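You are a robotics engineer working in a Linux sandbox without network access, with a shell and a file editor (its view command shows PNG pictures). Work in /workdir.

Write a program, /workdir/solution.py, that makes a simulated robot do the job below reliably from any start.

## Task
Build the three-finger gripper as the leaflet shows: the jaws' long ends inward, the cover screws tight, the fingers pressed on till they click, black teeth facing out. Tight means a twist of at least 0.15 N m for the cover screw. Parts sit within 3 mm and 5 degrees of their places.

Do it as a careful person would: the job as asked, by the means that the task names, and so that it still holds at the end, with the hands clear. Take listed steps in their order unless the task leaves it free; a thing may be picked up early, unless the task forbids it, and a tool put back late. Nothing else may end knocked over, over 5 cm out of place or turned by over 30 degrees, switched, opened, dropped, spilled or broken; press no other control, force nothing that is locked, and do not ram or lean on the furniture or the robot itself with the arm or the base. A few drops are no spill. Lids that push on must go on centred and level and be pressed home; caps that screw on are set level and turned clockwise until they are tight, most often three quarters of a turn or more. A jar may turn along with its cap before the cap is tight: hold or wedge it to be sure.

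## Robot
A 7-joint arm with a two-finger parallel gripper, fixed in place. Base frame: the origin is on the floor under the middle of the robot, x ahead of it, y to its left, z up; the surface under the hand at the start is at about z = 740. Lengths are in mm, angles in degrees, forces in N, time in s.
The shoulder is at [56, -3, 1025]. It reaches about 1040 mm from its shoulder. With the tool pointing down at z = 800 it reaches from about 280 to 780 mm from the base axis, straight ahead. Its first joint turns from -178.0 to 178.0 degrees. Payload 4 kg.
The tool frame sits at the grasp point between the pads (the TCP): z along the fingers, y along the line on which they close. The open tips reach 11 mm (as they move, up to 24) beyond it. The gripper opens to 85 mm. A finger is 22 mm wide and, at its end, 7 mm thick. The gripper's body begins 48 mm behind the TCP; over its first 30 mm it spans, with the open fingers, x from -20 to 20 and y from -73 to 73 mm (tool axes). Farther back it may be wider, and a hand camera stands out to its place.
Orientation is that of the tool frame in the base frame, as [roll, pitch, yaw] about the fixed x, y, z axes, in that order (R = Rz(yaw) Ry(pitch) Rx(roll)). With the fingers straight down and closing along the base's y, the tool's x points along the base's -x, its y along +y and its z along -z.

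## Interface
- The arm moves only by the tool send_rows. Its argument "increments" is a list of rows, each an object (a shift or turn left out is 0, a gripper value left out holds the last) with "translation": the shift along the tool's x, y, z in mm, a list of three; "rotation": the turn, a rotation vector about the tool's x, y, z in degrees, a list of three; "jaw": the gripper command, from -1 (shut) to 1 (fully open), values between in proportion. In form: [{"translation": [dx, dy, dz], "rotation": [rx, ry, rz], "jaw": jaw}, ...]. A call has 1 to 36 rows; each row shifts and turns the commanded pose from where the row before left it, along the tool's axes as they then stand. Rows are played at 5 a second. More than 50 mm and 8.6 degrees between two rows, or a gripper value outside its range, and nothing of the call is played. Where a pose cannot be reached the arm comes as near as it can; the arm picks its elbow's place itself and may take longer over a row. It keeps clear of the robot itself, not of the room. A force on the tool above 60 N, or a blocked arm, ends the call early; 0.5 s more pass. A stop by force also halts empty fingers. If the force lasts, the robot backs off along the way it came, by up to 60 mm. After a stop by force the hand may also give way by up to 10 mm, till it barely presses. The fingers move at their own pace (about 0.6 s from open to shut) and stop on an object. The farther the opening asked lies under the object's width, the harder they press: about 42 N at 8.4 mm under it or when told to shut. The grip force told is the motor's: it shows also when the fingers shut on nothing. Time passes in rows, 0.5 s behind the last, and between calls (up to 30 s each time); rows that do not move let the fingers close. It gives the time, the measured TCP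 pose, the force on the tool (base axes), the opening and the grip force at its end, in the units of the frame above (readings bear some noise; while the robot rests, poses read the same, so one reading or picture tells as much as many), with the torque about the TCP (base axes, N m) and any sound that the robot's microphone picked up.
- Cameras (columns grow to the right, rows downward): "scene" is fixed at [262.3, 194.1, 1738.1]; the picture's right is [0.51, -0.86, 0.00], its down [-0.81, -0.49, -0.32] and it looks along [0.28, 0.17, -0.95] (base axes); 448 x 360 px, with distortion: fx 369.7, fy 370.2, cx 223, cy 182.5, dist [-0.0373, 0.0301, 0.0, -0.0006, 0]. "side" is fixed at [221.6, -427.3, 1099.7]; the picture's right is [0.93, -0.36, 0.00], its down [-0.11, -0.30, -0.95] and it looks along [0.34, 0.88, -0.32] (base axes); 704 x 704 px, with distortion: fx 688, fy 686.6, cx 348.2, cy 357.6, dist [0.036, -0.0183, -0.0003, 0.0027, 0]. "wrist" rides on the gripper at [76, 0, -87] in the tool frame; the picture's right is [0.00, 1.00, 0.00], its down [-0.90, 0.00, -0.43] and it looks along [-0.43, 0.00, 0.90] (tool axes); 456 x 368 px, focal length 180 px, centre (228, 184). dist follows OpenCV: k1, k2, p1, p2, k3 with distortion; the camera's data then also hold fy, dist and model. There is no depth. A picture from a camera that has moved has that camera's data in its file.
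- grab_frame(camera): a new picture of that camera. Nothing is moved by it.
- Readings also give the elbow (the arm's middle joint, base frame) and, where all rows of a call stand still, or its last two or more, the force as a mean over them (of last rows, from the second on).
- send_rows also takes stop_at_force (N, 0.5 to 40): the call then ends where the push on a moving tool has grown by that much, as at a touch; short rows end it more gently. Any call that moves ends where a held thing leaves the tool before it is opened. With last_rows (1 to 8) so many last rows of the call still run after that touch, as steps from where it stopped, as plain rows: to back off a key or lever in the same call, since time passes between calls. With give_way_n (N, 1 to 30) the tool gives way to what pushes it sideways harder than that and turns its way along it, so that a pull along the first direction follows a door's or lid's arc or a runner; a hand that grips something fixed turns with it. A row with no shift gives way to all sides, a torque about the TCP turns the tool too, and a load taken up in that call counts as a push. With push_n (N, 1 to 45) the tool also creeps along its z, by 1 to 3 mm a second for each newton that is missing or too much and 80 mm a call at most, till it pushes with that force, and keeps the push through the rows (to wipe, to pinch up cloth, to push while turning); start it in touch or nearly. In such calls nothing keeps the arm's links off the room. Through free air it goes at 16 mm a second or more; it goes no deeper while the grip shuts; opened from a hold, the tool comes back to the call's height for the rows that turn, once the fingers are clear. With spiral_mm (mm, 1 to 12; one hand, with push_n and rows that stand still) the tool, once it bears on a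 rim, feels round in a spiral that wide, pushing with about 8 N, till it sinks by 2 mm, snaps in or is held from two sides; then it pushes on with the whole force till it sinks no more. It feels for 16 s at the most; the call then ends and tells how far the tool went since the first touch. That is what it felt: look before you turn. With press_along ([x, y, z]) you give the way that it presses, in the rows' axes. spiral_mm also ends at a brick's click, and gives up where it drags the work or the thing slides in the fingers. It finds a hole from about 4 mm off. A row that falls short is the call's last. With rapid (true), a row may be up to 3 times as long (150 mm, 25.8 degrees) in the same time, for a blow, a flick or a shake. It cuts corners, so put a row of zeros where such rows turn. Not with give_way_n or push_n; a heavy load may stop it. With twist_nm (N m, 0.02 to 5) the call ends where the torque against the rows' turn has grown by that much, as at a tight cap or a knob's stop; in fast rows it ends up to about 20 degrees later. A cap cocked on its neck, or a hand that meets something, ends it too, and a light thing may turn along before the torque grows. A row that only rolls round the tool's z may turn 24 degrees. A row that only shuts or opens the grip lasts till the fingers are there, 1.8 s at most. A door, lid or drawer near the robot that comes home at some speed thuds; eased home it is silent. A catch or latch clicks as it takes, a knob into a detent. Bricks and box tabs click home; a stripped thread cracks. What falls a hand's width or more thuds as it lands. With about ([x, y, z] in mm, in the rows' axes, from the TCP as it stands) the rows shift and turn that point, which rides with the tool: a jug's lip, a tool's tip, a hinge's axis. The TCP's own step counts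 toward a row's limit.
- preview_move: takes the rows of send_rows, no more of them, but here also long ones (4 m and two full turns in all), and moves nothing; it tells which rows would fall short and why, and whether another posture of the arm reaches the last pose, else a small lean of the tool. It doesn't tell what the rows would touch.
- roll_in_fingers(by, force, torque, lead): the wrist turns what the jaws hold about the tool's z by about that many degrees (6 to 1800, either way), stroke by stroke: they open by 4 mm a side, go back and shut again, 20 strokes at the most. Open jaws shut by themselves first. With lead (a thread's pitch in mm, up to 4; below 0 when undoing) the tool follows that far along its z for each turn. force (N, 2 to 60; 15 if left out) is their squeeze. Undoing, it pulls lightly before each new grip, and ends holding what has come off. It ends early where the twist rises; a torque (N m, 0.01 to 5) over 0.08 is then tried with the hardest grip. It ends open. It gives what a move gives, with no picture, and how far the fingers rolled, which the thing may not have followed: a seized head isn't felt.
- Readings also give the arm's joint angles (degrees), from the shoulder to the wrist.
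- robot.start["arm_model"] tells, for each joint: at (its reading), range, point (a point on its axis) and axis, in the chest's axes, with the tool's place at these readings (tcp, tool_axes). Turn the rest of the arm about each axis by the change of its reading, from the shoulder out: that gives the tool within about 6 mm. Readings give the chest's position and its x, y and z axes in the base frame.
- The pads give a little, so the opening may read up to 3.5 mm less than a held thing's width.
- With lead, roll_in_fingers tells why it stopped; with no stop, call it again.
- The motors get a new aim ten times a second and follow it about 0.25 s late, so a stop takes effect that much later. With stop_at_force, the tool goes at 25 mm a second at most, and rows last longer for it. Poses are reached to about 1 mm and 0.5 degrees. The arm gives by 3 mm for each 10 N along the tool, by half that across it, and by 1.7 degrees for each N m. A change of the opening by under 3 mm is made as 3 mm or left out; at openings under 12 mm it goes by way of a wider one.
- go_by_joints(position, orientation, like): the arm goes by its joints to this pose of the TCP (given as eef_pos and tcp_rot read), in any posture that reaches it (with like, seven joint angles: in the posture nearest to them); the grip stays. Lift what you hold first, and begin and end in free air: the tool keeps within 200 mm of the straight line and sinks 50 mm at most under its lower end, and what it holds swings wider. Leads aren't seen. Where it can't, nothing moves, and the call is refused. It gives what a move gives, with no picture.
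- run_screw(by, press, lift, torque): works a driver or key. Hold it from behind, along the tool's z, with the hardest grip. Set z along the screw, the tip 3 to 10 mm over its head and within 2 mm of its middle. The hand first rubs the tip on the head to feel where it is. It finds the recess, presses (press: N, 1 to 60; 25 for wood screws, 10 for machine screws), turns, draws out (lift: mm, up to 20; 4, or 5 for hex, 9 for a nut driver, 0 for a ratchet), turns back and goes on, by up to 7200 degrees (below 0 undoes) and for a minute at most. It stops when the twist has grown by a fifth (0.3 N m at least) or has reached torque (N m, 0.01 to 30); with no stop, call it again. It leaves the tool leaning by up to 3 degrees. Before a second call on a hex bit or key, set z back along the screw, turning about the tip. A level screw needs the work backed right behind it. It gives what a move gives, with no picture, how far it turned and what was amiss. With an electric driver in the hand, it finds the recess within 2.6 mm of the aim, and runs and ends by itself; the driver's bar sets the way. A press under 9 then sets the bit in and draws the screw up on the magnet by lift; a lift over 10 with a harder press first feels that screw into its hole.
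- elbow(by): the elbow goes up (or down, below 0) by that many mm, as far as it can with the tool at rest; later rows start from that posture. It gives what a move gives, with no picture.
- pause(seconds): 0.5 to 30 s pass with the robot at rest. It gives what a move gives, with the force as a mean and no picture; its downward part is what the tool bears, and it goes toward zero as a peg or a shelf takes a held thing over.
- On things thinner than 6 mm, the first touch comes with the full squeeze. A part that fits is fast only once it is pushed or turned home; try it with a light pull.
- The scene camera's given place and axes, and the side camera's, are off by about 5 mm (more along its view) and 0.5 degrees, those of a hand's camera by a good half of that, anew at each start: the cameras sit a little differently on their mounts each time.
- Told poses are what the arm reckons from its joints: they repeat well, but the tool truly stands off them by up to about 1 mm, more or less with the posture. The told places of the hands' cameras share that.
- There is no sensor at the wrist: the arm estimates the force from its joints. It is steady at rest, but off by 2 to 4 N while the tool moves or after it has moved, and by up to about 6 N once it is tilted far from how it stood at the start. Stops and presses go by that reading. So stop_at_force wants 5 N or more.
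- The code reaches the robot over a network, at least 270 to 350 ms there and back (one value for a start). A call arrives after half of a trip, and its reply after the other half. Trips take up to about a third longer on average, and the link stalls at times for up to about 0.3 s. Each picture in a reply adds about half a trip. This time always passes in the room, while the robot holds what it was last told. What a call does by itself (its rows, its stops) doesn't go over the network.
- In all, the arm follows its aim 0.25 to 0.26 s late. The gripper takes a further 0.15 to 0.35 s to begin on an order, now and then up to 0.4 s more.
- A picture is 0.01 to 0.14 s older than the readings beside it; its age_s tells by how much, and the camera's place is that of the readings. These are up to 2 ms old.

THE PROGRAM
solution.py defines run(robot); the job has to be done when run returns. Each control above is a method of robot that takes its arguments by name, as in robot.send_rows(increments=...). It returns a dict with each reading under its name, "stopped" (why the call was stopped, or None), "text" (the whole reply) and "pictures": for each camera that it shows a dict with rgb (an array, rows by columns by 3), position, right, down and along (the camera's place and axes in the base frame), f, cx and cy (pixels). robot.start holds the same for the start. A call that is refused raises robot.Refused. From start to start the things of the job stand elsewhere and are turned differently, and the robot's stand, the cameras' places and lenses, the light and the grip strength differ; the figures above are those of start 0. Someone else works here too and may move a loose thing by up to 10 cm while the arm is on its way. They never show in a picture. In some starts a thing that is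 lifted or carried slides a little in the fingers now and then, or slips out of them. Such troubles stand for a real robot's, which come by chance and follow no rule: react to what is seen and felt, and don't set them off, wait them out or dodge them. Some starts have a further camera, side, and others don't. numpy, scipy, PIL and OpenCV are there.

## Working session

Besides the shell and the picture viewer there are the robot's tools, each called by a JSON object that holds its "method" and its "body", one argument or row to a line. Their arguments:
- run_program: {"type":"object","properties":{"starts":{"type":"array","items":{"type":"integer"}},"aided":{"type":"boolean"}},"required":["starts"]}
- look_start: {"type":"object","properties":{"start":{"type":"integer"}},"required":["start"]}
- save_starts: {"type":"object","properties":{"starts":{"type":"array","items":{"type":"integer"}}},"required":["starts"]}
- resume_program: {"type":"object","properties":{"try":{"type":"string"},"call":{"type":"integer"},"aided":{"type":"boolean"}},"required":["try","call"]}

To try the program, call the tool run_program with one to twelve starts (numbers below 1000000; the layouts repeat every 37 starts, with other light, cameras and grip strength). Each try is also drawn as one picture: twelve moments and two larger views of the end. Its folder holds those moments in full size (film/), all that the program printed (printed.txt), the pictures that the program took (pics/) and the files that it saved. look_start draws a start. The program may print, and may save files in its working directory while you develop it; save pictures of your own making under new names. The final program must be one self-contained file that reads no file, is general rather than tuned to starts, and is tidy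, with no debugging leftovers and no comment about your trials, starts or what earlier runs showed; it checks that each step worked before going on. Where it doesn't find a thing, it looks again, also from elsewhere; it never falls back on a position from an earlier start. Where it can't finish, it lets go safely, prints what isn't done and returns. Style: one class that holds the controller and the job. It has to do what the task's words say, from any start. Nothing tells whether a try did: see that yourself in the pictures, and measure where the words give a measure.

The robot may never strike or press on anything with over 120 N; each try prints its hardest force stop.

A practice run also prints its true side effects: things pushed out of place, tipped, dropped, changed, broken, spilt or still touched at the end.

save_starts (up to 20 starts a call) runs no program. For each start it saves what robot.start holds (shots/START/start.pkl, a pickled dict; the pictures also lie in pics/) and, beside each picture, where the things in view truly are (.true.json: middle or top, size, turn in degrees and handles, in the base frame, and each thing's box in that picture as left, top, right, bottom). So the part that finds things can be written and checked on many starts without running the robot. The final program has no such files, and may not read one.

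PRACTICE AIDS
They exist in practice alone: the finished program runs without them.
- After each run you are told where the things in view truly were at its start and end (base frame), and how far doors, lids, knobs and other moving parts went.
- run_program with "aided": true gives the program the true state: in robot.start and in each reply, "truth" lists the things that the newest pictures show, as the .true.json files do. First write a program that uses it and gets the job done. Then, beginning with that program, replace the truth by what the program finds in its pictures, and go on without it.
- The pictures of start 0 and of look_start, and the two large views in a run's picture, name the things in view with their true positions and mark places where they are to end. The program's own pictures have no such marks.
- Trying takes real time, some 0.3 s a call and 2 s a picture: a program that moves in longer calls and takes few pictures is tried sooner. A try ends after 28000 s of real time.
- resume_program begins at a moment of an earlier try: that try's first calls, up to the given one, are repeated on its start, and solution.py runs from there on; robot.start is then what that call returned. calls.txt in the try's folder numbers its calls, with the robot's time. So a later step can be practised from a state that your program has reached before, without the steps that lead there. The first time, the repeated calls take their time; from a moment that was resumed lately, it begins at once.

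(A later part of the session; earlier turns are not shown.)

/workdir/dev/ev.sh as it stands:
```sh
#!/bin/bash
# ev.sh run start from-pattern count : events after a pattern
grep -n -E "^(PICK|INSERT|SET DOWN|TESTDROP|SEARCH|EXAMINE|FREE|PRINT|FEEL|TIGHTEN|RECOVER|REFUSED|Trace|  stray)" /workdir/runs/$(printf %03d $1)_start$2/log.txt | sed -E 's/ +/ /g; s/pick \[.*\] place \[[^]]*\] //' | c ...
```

```bash
cd /workdir/dev && sed -n '452,467p;544,559p' ../runs/028_start36/log.txt | cut -c1-270; W=200 ./ev.sh 28 10 | awk -F: '$1>1100 && $1<1700' | grep -v "stray\|RECOVER\|INSERT" | cut -c1-170
```

```text
  grip pick sup 0.77 shift [-0.1 -0.  -0.6] turn [-0.  0.  0.] jaw@[750.   78.6 757.4] y-39 tilt0 true [750.0, 78.0, 757.0] y-39.0 tilt0 err[0.  0.6 0.4]
INSERT jaw [616.7 250.4 797.9] tool [616.8 250.5 839.1]
   #317 t680 send19  [617.6 251.4 892.3] [-22.4  -0.   -0. ] F [-0.6  0.  -2.9] w 11.9 q [ -4.  60.  71. -26.]  
   #318 t681 send1  [617.8 251.3 892.5] [-22.4  -0.   -0. ] F [-0.4 -0.1 -3. ] w 11.9 q [ -4.  60.  71. -26.]  
  look 62
  grip check sup 0.72 0.76 0.79 0.20 0.31 0.30 shift [ 0.  -0.1  0. ] turn [ 0.  0. -0.] jaw@[611.1 251.4 868.3] y-0 tilt0 true [611.0, 251.0, 868.0] y0.0 tilt0 err[0.1 0.4 0.3]
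  refit housing [-0.5 -0.1  0.  -0.1] sup 0.71 len 1042
   #320 t684 send4 {'stop_at_force': 16} [616.5 249.8 869.4] [-21.9  -0.    0. ] F [ 1.4  0.8 -1.6] w 11.9 q [ -4.  63.  68. -26.]  
   #321 t686 send4 {'stop_at_force': 12} [616.2 250.8 858.6] [-21.9  -0.    0. ] F [ 1.1  0.5 -2.5] w 11.9 q [ -4.  64.  66. -26.]  
   #322 t687 send4 {'stop_at_force': 9.5} [615.5 250.3 855.2] [-21.9  -0.    0. ] F [ 0.5  0.7 -1.7] w 11.9 q [ -4.  64.  66. -26.]  
   #323 t690 send8 {'stop_at_force': 7} [616.7 249.9 846.5] [-22.2  -0.3   0.1] F [ 1.8  1.3 -1.4] w 11.9 q [ -4.  64.  65. -26.]  
   #324 t692 send5 {'stop_at_force': 7} [617.1 250.2 842.6] [-22.2  -0.3   0.1] F [ 1.9 -0.7  0.4] w 11.9 q [ -4.  64.  65. -26.] stopped in row 5: the force on the tool changed by as much a 
   #325 t694 send5 {'stop_at_force': 9} [617.2 250.4 842.4] [-22.2   0.1   0. ] F [ 1.6 -1.5  6.6] w 11.9 q [ -4.  65.  64. -26.]  
   #326 t710 send8 {'push_n': 10, 'spiral_mm': 4} [617.6 249.3 841.8] [-22.2   0.2   0.5] F [3.1 6.2 6.2] w 11.9 q [ -4.  65.  64. -26.]  {'the tool went since the first touch': [0.8, -1.1, -0.7]}
PRINT Setback: the jaw does not go home.
RECOVER
  grip pick sup 0.50 shift [ 0.9 -0.4  0.9] turn [0. 0. 0.] jaw@[741.3 218.  757.8] y-72 tilt9 true [741.0, 218.0, 758.0] y-72.0 tilt9 err[ 0.3  0.  -0.2]
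INSERT jaw [553.6 286.7 798. ] tool [554.5 286.1 840.8]
   #384 t820 send31  [554.5 286.4 894.6] [92.5 -0.   0.3] F [1.9 1.7 0.1] w 11.9 q [-30.  70.  69.  74.]  
   #385 t821 elbo0 {'by': 300} [554.4 286.5 894.4] [92.5 -0.   0.2] F [ 0.3  1.8 -0.2] w 11.9 q [-9. 71. 66. 85.]  {'out of reach, approached as far as the arm can': 'row 1'}
   #386 t822 send1  [554.5 286.4 894.3] [92.5 -0.   0.3] F [ 0.3  1.8 -0.1] w 11.9 q [-9. 71. 66. 85.]  
  look 71
  grip check sup 0.50 0.80 0.83 0.71 0.20 0.20 shift [-0.5  0.2  2.1] turn [-0.   0.8  0. ] jaw@[557.2 280.9 866.3] y120 tilt1 true [558.0, 281.0, 867.0] y120.0 tilt2 err[-0.8 -0.1 -0.7]
  refit housing [-0.2  0.1  0.   0. ] sup 0.68 len 1102
   #388 t825 send4 {'stop_at_force': 16} [552.9 286.9 872.6] [93.2 -0.8 -0.2] F [ 0.5  0.6 -0.5] w 11.9 q [-9. 74. 62. 85.]  
   #389 t827 send4 {'stop_at_force': 12} [554.1 287.  862.9] [92.7 -0.6  0.4] F [ 2.   0.1 -0.5] w 11.9 q [-9. 73. 62. 84.]  
   #390 t829 send4 {'stop_at_force': 9.5} [554.3 287.1 861.9] [92.8 -0.8 -0.2] F [-0.2  0.5  3.9] w 11.9 q [-9. 74. 61. 84.]  
   #391 t830 send9 {'stop_at_force': 7} [554.2 287.4 861.3] [92.7 -0.9 -0.3] F [0.2 0.5 1.3] w 11.9 q [-9. 74. 61. 84.] stopped in row 5: the force on the tool changed by as much a 
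   #392 t832 send15 {'stop_at_force': 9} [554.2 286.7 860.6] [92.7 -0.9  0.1] F [0.6 2.5 1.2] w 11.9 q [-9. 74. 61. 84.] stopped in row 5: the force on the tool changed by as much a 
   #393 t844 send8 {'push_n': 10, 'spiral_mm': 4} [554.1 287.4 846.4] [92.8 -1.7  0. ] F [ 0.6  0.9 -0.3] w 11.9 q [-9. 75. 60. 83.] stopped in row 8: it sank and bears again, or is held from t {'the tool went since the first touch': [-0.1, 0.6, -0.8]}
PRINT Setback: the jaw does not go home.
RECOVER
1119:EXAMINE finger [625. 141.4 806. ]
1137:EXAMINED finger@[615. 150.5 791.8] y49 tilt120 0.03 true [440.0, 174.0, 750.0] y-157.0 tilt93 err[175. -23.5 41.8]
1138:EXAMINE finger [709. -86.6 860. ]
1155:EXAMINED finger@[704.5 -92. 855.5] y10 tilt70 0.39 true [464.0, -109.0, 750.0] y-63.0 tilt93 err[240.5 17. 105.5]
1156:EXAMINE finger [574.7 199.9 820. ]
1172:EXAMINED finger@[574.7 199.9 848. ] y0 tilt0 0.00 true [440.0, 174.0, 750.0] y-157.0 tilt93 err[134.7 25.9 98. ]
1186:PICK finger@[704.5 -92. 855.5] y10 tilt70 score 0.31 standing price 9.8 w22/34/34 true [464.0, -109.0, 750.0] y-63.0 tilt93 err[240.5 17. 105.5]
1194:SET DOWN
1222:EXAMINE finger [ 525.3 -233.9 768. ]
1241:EXAMINED finger@[ 520.8 -216.2 765.9] y101 tilt57 0.40 true [464.0, -109.0, 750.0] y-63.0 tilt93 err[ 56.8 -107.2 15.9]
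1254:PICK finger@[ 520.8 -216.2 765.9] y101 tilt57 score 0.32 standing price 9.9 w22/34/34 true [464.0, -109.0, 750.0] y-63.0 tilt93 err[ 56.8 -107.2 15.9]
1262:SET DOWN
1267:PRINT Setback: the finger has shifted in the fingers.
1295:EXAMINE finger [ 490.2 -249.5 773.7]
1315:EXAMINED finger@[ 487.1 -277.3 758.2] y-49 tilt84 0.48 true [464.0, -109.0, 750.0] y-63.0 tilt93 err[ 23.1 -168.3 8.2]
1329:PICK finger@[ 487.1 -277.3 758.2] y-49 tilt84 score 0.40 standing price 14.4 w22/34/34 true [464.0, -109.0, 750.0] y-63.0 tilt93 err[ 23.1 -168.3 8.2]
1337:SET DOWN
1363:EXAMINE finger [ 476.3 -275. 768. ]
1383:EXAMINED finger@[ 480.5 -284.1 773.3] y62 tilt137 0.39 true [464.0, -109.0, 750.0] y-63.0 tilt93 err[ 16.5 -175.1 23.3]
1399:PICK finger@[ 480.5 -284.1 773.3] y62 tilt137 score 0.31 standing price 30.2 w22/34/34 true [464.0, -109.0, 750.0] y-63.0 tilt93 err[ 16.5 -175.1 23.3]
1407:SET DOWN
1413:PRINT Setback: the finger has shifted in the fingers.
1441:EXAMINE finger [ 477.2 -275.3 801.5]
1460:EXAMINED finger@[ 468.2 -272.2 770. ] y50 tilt136 0.44 true [464.0, -109.0, 750.0] y-63.0 tilt93 err[ 4.2 -163.2 20. ]
1474:PICK finger@[ 468.2 -272.2 770. ] y50 tilt136 score 0.36 standing price 25.2 w22/34/34 true [464.0, -109.0, 750.0] y-63.0 tilt93 err[ 4.2 -163.2 20. ]
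1482:SET DOWN
1489:PRINT Setback: the finger has shifted in the fingers.
1516:EXAMINE finger [ 477.3 -275.6 788.2]
1535:EXAMINED finger@[ 475.8 -280.2 771.2] y-129 tilt131 0.40 true [464.0, -109.0, 750.0] y-63.0 tilt93 err[ 11.8 -171.2 21.2]
1548:PICK finger@[ 475.8 -280.2 771.2] y-129 tilt131 score 0.32 standing price 23.1 w22/34/34 true [464.0, -109.0, 750.0] y-63.0 tilt93 err[ 11.8 -171.2 21.2]
1556:SET DOWN
1559:TESTDROP finger [-103.5 -493. 79. ]
1560:PRINT Setback: test drop.
1563:SEARCH finger
1581:EXAMINE finger [ 477.6 -311.2 779. ]
1598:EXAMINED finger@[ 472.7 -309. 769.2] y159 tilt51 0.39 true [464.0, -109.0, 750.0] y-63.0 tilt93 err[ 8.7 -200. 19.2]
1661:EXAMINE finger [625. 141.4 806. ]
1679:EXAMINED finger@[618.8 149.1 814.5] y-69 tilt91 0.06 true [440.0, 174.0, 750.0] y-157.0 tilt93 err[178.8 -24.9 64.5]
1680:EXAMINE finger [574.7 199.9 820. ]
1697:EXAMINED finger@[574.7 199.9 848. ] y0 tilt0 0.00 true [440.0, 174.0, 750.0] y-157.0 tilt93 err[134.7 25.9 98. ]
```

```bash
cd /workdir && ls && wc -l src/*
```

```text
dev
pics
runs
shots
solution.py
src
start0
view
    8 src/00_head.py
  183 src/10_geo.py
   99 src/20_arm.py
   88 src/30_parts.py
  134 src/40_vision.py
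  189 src/50_finding.py
  122 src/55_strays.py
  224 src/60_planning.py
  594 src/70_job.py
 1641 total
```

```bash
cd /workdir && cat src/00_head* src/10_geo* src/20_arm* src/30_parts*
```

```text
"""Builds the three-finger gripper from the parts on the bench."""
from functools import lru_cache
from types import SimpleNamespace as Record

import cv2
import numpy as np
from scipy import ndimage
from scipy.spatial.transform import Rotation
# ---------------------------------------------------------------- poses

def turn(vector):
    """Rotation matrix of a rotation vector in degrees."""
    return cv2.Rodrigues(np.radians(np.asarray(vector, float)))[0]


def turn_vector(matrix):
    return Rotation.from_matrix(matrix[:3, :3]).as_rotvec(degrees=True)


def pose(position=(0, 0, 0), rotation=(0, 0, 0)):
    """4 x 4 pose from a position and a rotation vector or matrix."""
    result = np.eye(4)
    result[:3, :3] = turn(rotation) if np.ndim(rotation) == 1 else rotation
    result[:3, 3] = position
    return result


def spin(degrees):
    return pose(rotation=(0, 0, degrees))


def inverse(frame):
    return pose(-frame[:3, :3].T @ frame[:3, 3], frame[:3, :3].T)


def apply(frame, points):
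    return np.asarray(points, float) @ frame[:3, :3].T + frame[:3, 3]


def shifted(frame, shift):
    return pose(frame[:3, 3] + shift, frame[:3, :3])


def raised(frame, height):
    return shifted(frame, (0, 0, height))


def unit(vectors):
    vectors = np.asarray(vectors, float)
    return vectors / np.maximum(np.linalg.norm(vectors, axis=-1, keepdims=True), 1e-9)


def heading(vector):
    return float(np.degrees(np.arctan2(vector[1], vector[0])))


def wrap(degrees, period=360.0):
    return (degrees + period / 2) % period - period / 2


# ---------------------------------------------------------------- solids

def drum(radius, bottom, top, top_radius=None, at=np.eye(4)):
    """A cylinder or a cone's frustum round the z axis of a frame."""
    top_radius = radius if top_radius is None else top_radius
    angle = np.radians(np.arange(0, 360, 15))
    corners = [(size * np.cos(a), size * np.sin(a), z) for size, z in ((radius, bottom), (top_radius, top)) for a in angle]
    return Record(round=True, frame=at, back=inverse(at), radii=(radius, top_radius), ends=(bottom, top),
                  corners=apply(at, corners))


def prism(outline, bottom, top, at=np.eye(4)):
    """The convex hull of an outline in x and y, drawn out along z."""
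    outline = cv2.convexHull(np.asarray(outline, np.float32))[:, 0].astype(float)
    normals = unit(np.roll(outline, -1, 0) - outline)[:, ::-1] * (1, -1)
    return Record(round=False, frame=at, back=inverse(at), outline=outline, normals=normals,
                  offsets=(normals * outline).sum(1), ends=(bottom, top),
                  corners=apply(at, [(x, y, z) for x, y in outline for z in (bottom, top)]))


def block(x, y, z, at=np.eye(4)):
    return prism([(x[0], y[0]), (x[1], y[0]), (x[1], y[1]), (x[0], y[1])], *z, at=at)


def piece_distance(piece, points):
    local = apply(piece.back, points)
    bottom, top = piece.ends
    height = local[..., 2]
    if piece.round:
        slope = (piece.radii[1] - piece.radii[0]) / (top - bottom)
        radius = piece.radii[0] + slope * (np.clip(height, bottom, top) - bottom)
        side = (np.hypot(local[..., 0], local[..., 1]) - radius) / np.hypot(1, slope)
    else:
        side = (local[..., :2] @ piece.normals.T - piece.offsets).max(-1)
    return np.maximum(side, np.maximum(bottom - height, height - top))


def distance(shape, points):
    """Signed distance (a lower bound outside) from a shape, in its own frame."""
    result = np.min([piece_distance(piece, points) for piece in shape.solids], 0)
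    for piece in shape.cuts:
        result = np.maximum(result, -piece_distance(piece, points))
    return result


def line_points(start, end, spacing):
    start, end = np.asarray(start, float), np.asarray(end, float)
    count = max(1, round(np.linalg.norm(end - start) / spacing))
    share = (np.arange(count)[:, None] + 0.5) / count
    return start + share * (end - start), np.tile(unit(end - start), (count, 1))


def piece_edges(piece, spacing, inset=0):
    """Points on the edges of a piece whose ends are drawn in by an inset, and the edges' directions there."""
    runs, ends = [], (piece.ends[0] + inset, piece.ends[1] - inset)
    if piece.round:
        for radius, height in zip(piece.radii, ends):
            count = max(12, round(2 * np.pi * radius / spacing))
            angle = 2 * np.pi * (np.arange(count) + 0.5) / count
            cos, sin, zero = np.cos(angle), np.sin(angle), np.zeros(count)
            runs.append((np.c_[radius * cos, radius * sin, zero + height], np.c_[-sin, cos, zero]))
    else:
        for corner, following in zip(piece.outline, np.roll(piece.outline, -1, 0)):
            runs += [line_points([*corner, height], [*following, height], spacing) for height in ends]
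            runs += [line_points([*corner, ends[0]], [*corner, ends[1]], spacing)] * (not inset)
    points, directions = (np.vstack(column) for column in zip(*runs))
    return apply(piece.frame, points), directions @ piece.frame[:3, :3].T


def filled_share(shape, points, directions):
    """How much of a small circle round each edge point lies in the material."""
    first = unit(np.cross(directions, (0.31, 0.53, 0.79)))
    second = np.cross(directions, first)
    angle = np.linspace(0, 2 * np.pi, 36, endpoint=False)[:, None, None]
    return (distance(shape, points + 0.2 * (np.cos(angle) * first + np.sin(angle) * second)) < 0).mean(0)


def make_shape(solids, cuts=(), spacing=2.0):
    """Solids less cuts, with points along the creases that are left. A cut's open end stands out by 1 mm."""
    shape = Record(solids=list(solids), cuts=list(cuts), spacing=spacing)
    runs = [piece_edges(piece, spacing) for piece in [*solids, *cuts]] + [piece_edges(cut, spacing, 1) for cut in cuts]
    points, directions = (np.vstack(column) for column in zip(*runs))
    share = filled_share(shape, points, directions)
    crease = (share > 0.05) & (share < 0.95) & (np.abs(share - 0.5) > 0.07)
    shape.points, shape.directions = points[crease], directions[crease]
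    shape.corners = np.vstack([piece.corners for piece in solids])
    shape.low, shape.high = shape.corners.min(0), shape.corners.max(0)
    shape.centre = (shape.low + shape.high) / 2
    shape.radius = np.linalg.norm(shape.corners - shape.centre, axis=1).max()
    filling = np.random.default_rng(0).uniform(shape.low, shape.high, (8000, 3))
    filling = filling[distance(shape, filling) < 0]
    shape.filling, shape.mass = filling[:80], filling.mean(0)
    return shape


def contour(shape, eye):
    """The shape's creases and its round sides' outlines as seen from an eye in its frame."""
    runs = []
    for piece in (piece for piece in shape.solids if piece.round):
        x, y, z = apply(piece.back, eye)
        (low, high), (bottom, top) = piece.radii, piece.ends
        level = (low + (high - low) * (z - bottom) / (top - bottom)) / max(np.hypot(x, y), 1e-6)
        if abs(level) < 0.95:
            for angle in np.arctan2(y, x) + np.arccos(level) * np.array([1, -1]):
                way = np.array([np.cos(angle), np.sin(angle)])
                runs.append(line_points(apply(piece.frame, [*(low * way), bottom]),
                                        apply(piece.frame, [*(high * way), top]), shape.spacing))
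    if not runs:
        return shape.points, shape.directions
    points, directions = (np.vstack(column) for column in zip(*runs))
    outside = np.abs(distance(shape, points)) < 0.1
    return np.vstack([shape.points, points[outside]]), np.vstack([shape.directions, directions[outside]])


def first_hit(starts, ends, shape, frame, margin):
    """How far along each straight way a shape, grown by a margin, is met; infinite where it is not."""
    starts, ends = np.broadcast_arrays(apply(inverse(frame), starts), apply(inverse(frame), ends))
    rays = unit(ends - starts)
    along = ((shape.centre - starts) * rays).sum(1)
    miss = np.linalg.norm(starts + along[:, None] * rays - shape.centre, axis=1)
    reach = shape.radius + max(margin, 0) + 1
    run = np.maximum(along - reach, 0.8)
    limit = np.minimum(along + reach, np.linalg.norm(ends - starts, axis=1))
    result = np.full(len(starts), np.inf)
    live = np.flatnonzero((miss < reach) & (run < limit))
    while len(live):
        gap = distance(shape, starts[live] + run[live, None] * rays[live]) - margin
        result[live[gap < 0]] = run[live[gap < 0]]
        run[live] += np.maximum(gap, 1.2)
        live = live[(gap >= 0) & (run[live] < limit[live])]
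    return result
# ---------------------------------------------------------------- the arm

SHOULDER = np.array([60.0, 0.0, 1024.7])
UPPER_ARM, FOREARM, HAND = 420.8, 314.3, 309.6
JOINT_LOW = np.array([-165, -115, -165, 16, -165, -108, -160])
JOINT_HIGH = np.array([165, 115, 165, 138, 165, 108, 160])
TOOL_DOWN = np.diag([1.0, -1.0, -1.0])
WIDEST = 85.0
OVERVIEW = (530, 1050, 0, 18)


def tool_pose(position, side, lean=0.0, roll=0.0):
    """The tool pointing down, its camera toward the heading side; a lean swings the camera up."""
    return pose(position, turn((0, 0, side)) @ turn((0, -lean, 0)) @ turn((roll, 0, 0)) @ TOOL_DOWN)


def polar(tool):
    """A tool pose as azimuth, radius, height, twist against the azimuth, lean and roll."""
    side, pitch, roll = Rotation.from_matrix(tool[:3, :3] @ TOOL_DOWN).as_euler('ZYX', degrees=True)
    azimuth = heading(tool[:3, 3])
    return np.array([azimuth, np.hypot(*tool[:2, 3]), tool[2, 3], wrap(side - azimuth), -pitch, roll])


def from_polar(azimuth, radius, height, twist, lean=0.0, roll=0.0):
    return tool_pose(apply(spin(azimuth), (radius, 0, height)), azimuth + twist, lean, roll)


def path(start, end, stride, swing=8.0):
    """Poses from start to end that go round the base and never wind the last joint past its stop."""
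    first, last = polar(start), polar(end)
    change = last - first
    length = np.linalg.norm([np.radians(change[0]) * max(first[1], last[1]), change[1], change[2]])
    angle = abs(change[0] + change[3]) + abs(change[4]) + abs(change[5])
    count = int(max(1, np.ceil(length / stride - 1e-6), np.ceil(angle / swing)))
    return [from_polar(*(first + change * step / count)) for step in range(1, count + 1)]


def rows_through(start, poses):
    steps = [inverse(before) @ after for before, after in zip([start, *poses], poses)]
    return [{'translation': step[:3, 3].tolist(), 'rotation': turn_vector(step).tolist()} for step in steps]


def joints_for(tool):
    """Joint angles with the elbow on top, or None beyond reach."""
    reach = tool[:3, 3] - HAND * tool[:3, 2] - SHOULDER
    span = np.linalg.norm(reach)
    if not UPPER_ARM - FOREARM < span < UPPER_ARM + FOREARM:
        return None
    elbow = np.degrees(np.arccos((span ** 2 - UPPER_ARM ** 2 - FOREARM ** 2) / (2 * UPPER_ARM * FOREARM)))
    shoulder = np.degrees(np.arccos(reach[2] / span)
                          - np.arccos((span ** 2 + UPPER_ARM ** 2 - FOREARM ** 2) / (2 * span * UPPER_ARM)))
    wrist = (turn((0, 0, heading(reach))) @ turn((0, shoulder + elbow, 0))).T @ tool[:3, :3] * (-1, -1, 1)
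    first = wrap(heading(wrist[:, 2]), 180)
    wrist = turn((0, 0, -first)) @ wrist
    bend = np.degrees(np.arctan2(wrist[0, 2], wrist[2, 2]))
    return np.array([heading(reach), shoulder, 0, elbow, -first, bend, -heading(wrist[1, 1::-1])])


def strain(tool):
    """How awkward a pose is for the arm; infinite where it is beyond the joints."""
    joints = joints_for(tool)
    if joints is None or (joints < JOINT_LOW).any() or (joints > JOINT_HIGH).any() or abs(polar(tool)[3]) > 160:
        return np.inf
    return (max(0, 45 - joints[3]) / 15) ** 2 + (max(0, 25 - joints[5]) / 20) ** 2 + (joints[6] / 110) ** 4


def wrist_straight(tool):
    """Whether the wrist is so straight in a pose that it may flip over."""
    joints = joints_for(tool)
    return joints is None or joints[5] < 18


def tip_length(opening):
    """How far the finger tips stand out beyond the tool's origin."""
    return np.sqrt(57.15 ** 2 - (opening / 2 - 6.5) ** 2) - 33.3


ACROSS_X = pose(rotation=(0, 90, 0)) @ spin(90)
ACROSS_Y = pose(rotation=(90, 0, 0))


@lru_cache(maxsize=None)
def fingers_shape(narrow, wide):
    """The room that the fingers and the palm take up between two openings, in the tool's frame."""
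    inner, outer, short, long = narrow / 2, wide / 2, tip_length(wide), tip_length(narrow)
    pad = [(inner, long), (outer + 7, long), (outer + 7, short - 38), (inner, short - 38)]
    back = [(inner, long - 6), (outer + 11, long - 6), (outer + 14, long - 12), (outer + 14, short - 42),
            (inner, short - 42)]
    links = [(inner, long - 38), (outer + 14, long - 38), (outer + 32, long - 46), (outer + 32, short - 56),
             (68, -58 - 0.28 * narrow), (68, -92), (8, -92), (8, -77)]
    solids = [block((-20, 20), (-42, 42), (-92, -48))]
    for hand in (1, -1):
        solids += [prism(np.multiply(outline, (hand, 1)), -half, half, ACROSS_X)
                   for outline, half in ((pad, 11), (back, 8), (links, 15))]
    return make_shape(solids, spacing=4)


WRIST = make_shape([drum(40, -150, -70), drum(49, -330, -150), block((-57, 0), (-19, 19), (-120, -73)),
                    block((0, 97), (-27, 27), (-118, -73)), block((0, 90), (-50, 50), (-175, -125))], spacing=9)
# ---------------------------------------------------------------- the parts

TABLE = 740.0
HOUSING_TOP = 72.0
SCREW_HOME, SCREW_TRAVEL = 64.0, 7.0
UPRIGHT = (0, 0, -1)
X_AXIS, Y_AXIS, Z_AXIS = np.eye(3)
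THIRDS = [spin(angle) for angle in (0, 120, 240)]
HOLES = [third @ spin(60) @ pose((44, 0, 0)) for third in THIRDS]
POSTS = [third @ pose((42, 0, 0)) for third in THIRDS]


def rest_pose(shape, down):
    """How a shape lies on a level top at height zero with one of its own directions pointing down."""
    axis = np.cross(unit(down), UPRIGHT)
    angle = np.degrees(np.arccos(np.dot(unit(down), UPRIGHT)))
    frame = pose(rotation=(unit(axis) if axis.any() else X_AXIS) * angle)
    return shifted(frame, -np.array([*apply(frame, shape.centre)[:2], apply(frame, shape.corners)[:, 2].min()]))


def pinch(point, axis, width, depths, cost=0.0):
    """A way to hold a part: the pads close on a point along an axis, their tips a depth beyond that point."""
    return Record(point=np.array(point, float), axis=axis, width=width, depths=depths, cost=cost)


def make_kind(name, shape, colours, count=1, period=360, falls=(), pinches=(), seats=(), jams=(), entry=0.0, drop=0.0, slack=1.5):
    """period: the turn after which it looks the same, 0 if round; falls: how it may lie when not upright;
    seats: its places on the housing; jams: poses in the housing in which only its edges show it;
    entry: how far above a seat it first meets something;
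    drop: how far above a seat the fingers have to let it go; slack: how far above that it may come to a stop."""
    return Record(name=name, shape=shape, colours=colours, count=count, period=period, pinches=pinches, seats=seats, jams=jams,
                  rests=[rest_pose(shape, down) for down in (UPRIGHT, *falls)], entry=entry, drop=drop, slack=slack)


HOUSING = make_kind('housing', make_shape(
    [block((-78.2, 78.2), (-78.2, 78.2), (0, 9.5)), drum(59.8, 9.5, HOUSING_TOP),
     *(drum(5.5, 9.5, 15, at=spin(angle) @ pose((65, 65, 0))) for angle in range(0, 360, 90))],
    [drum(28.3, 49.5, 73), drum(25.2, 32, 50.5), *(block((10, 56), (-9.7, 9.7), (58, 73), third) for third in THIRDS),
     *(drum(3.9, 58, 73, at=hole) for hole in HOLES)], 2.5), ('teal', 'steel', 'black'))
FITTINGS = make_kind('air fittings', make_shape(
    [drum(6.5, 58, 74, at=spin(angle) @ pose((0, 0, height), (0, 90, 0))) for angle, height in ((156, 25), (204, 45))],
    spacing=3), ('steel',))
RACK = make_kind('rack', make_shape(
    [block((-14, 14), (-113, 60), (0, 36)), block((-14, 14), (-128, 75), (0, 4)),
     drum(3.5, 36, 90, at=pose((0, -98, 0))), drum(7, 90, 100, at=pose((0, -98, 0))),
     block((-37, 37), (-106, -90), (100, 114))], spacing=3), ('steel', 'gold', 'black'))
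RACK_SLOTS = [pose((0, offset, 22)) for offset in (36, 0, -36)]

PISTON = make_kind(
    'piston', make_shape([drum(24.5, 0, 12), drum(25, 4.6, 7.4), drum(6.9, 12, 65)]), ('steel', 'black'),
    period=0, falls=[(0.947, 0, 0.322)],
    pinches=[pinch((0, 0, 55), None, 14, (12, 6, 2)), pinch((0, 0, 6), None, 50, (4, 1), 8)], seats=[pose((0, 0, 32))], entry=40,
    jams=[spin(angle) @ pose((-7, 0, 48), (0, 43, 0)) for angle in range(0, 360, 15)])
RING = make_kind(
    'gland ring', make_shape([drum(26.8, 0, 8)], [drum(8, -1, 9)]), ('gold', 'steel', 'orange'), period=0,
    pinches=[pinch((0, 0, 4), None, 55, (2.6, 1.8, 1.1)), pinch((0, 0, 4), Z_AXIS, 8, (-8, -16), 8)], seats=[pose((0, 0, 50))], entry=47, drop=22)
CONE = make_kind(
    'cone', make_shape([drum(18.8, 0, 7), drum(18.8, 7, 14, 15)], [drum(7.5, -1, 15)], 1.5), ('black', 'steel', 'teal'), period=0,
    falls=[(1, 0, 0), (0, 0, 1)],
    pinches=[pinch((0, 0, 3.5), None, 38, (2.1, 1.3, 0.5)), pinch((0, 0, 7), Z_AXIS, 14, (0, -8), 8)], seats=[pose((0, 0, 58))], entry=39, drop=14)
JAW = make_kind(
    'jaw', make_shape([prism([(-21.5, 0), (12.8, 0), (12.8, 14), (-26, 14), (-26, 11), (-21.5, 3)], -8.9, 8.9, ACROSS_Y),
                       block((-7.7, 7.7), (-5.7, 5.7), (14, 34))], spacing=1.5), ('steel', 'black'), count=3,
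    falls=[(0, 1, 0), (0, -1, 0), (1, 0, 0), (-0.74, 0, 0.67)],
    pinches=[pinch((0, 0, 26), Y_AXIS, 12, (8, 5, 2, -1)), pinch((0, 0, 26), X_AXIS, 16, (8, 5, 2, -1), 0.7),
             pinch((-4, 0, 7), Y_AXIS, 18, (8, 4, 1), 2), pinch((-18, 0, 8), Y_AXIS, 18, (6, 3), 8),
             pinch((0, 0, 17), Z_AXIS, 34, (6, 3, 0), 6), pinch((-6.6, 0, 11), X_AXIS, 39, (6, 3, 0), 6)],
    seats=[shifted(post, (0, 0, 58)) for post in POSTS], entry=14)
COVER = make_kind(
    'cover', make_shape([drum(59.8, 0, 6), drum(14.7, 6, 20)],
                        [drum(7.4, -1, 21), *(block((31, 53.5), (-7.3, 7.3), (-1, 7), third) for third in THIRDS),
                         *(drum(4.7, -1, 7, at=hole) for hole in HOLES)]), ('blue',), period=120,
    pinches=[pinch((0, 0, 14), None, 30, (6, 4, 2, 0))], seats=[pose((0, 0, HOUSING_TOP))], entry=25)
SCREW = make_kind(
    'screw', make_shape([drum(3.9, 0, 14), drum(6.3, 14, 22)], [drum(3.6, 18, 23)], 1.2), ('black', 'steel', 'teal'), count=3, period=0,
    falls=[(0.985, 0, -0.17), (0, 0, 1)],
    pinches=[pinch((0, 0, 18), None, 13, (4, 2, 0.5, -1)), pinch((0, 0, 6), None, 8, (4, 2, 0.5), 6),
             pinch((0, 0, 11), Z_AXIS, 22, (3, 1), 8)],
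    seats=[raised(hole, SCREW_HOME + SCREW_TRAVEL) for hole in HOLES], entry=7, slack=4.5)
FINGER = make_kind(
    'finger', make_shape([block((-14, 14), (-11, 11), (0, 18.8)), block((-14, -6), (-8.8, 8.8), (30, 56)),
                          prism([(-14, 18.8), (2, 18.8), (-6, 30), (-14, 30)], -8.8, 8.8, ACROSS_Y),
                          block((-6, -4.1), (-8, 8), (30.5, 54.3))], [block((-8.8, 8.8), (-7.2, 7.2), (-1, 14))], 1.5),
    ('orange', 'black', 'gold'), count=3, falls=[(0, -1, 0.055), (0, 1, 0.055), (-1, 0, 0), (0.89, 0, 0.455)],
    pinches=[pinch((-2, 0, 10), Y_AXIS, 22, (5, 2, -1)), pinch((0, 0, 9), X_AXIS, 28, (7, 4, 1, -2), 0.3),
             pinch((-9, 0, 28), Z_AXIS, 56, (7, 4, 1, -2), 1.5), pinch((-9, 0, 43), X_AXIS, 10, (7, 4, 1, -2), 8)],
    seats=[shifted(post, (0, 0, 78)) for post in POSTS], entry=14, slack=5)
ORDER = [PISTON, RING, CONE, JAW, COVER, SCREW, FINGER]
```

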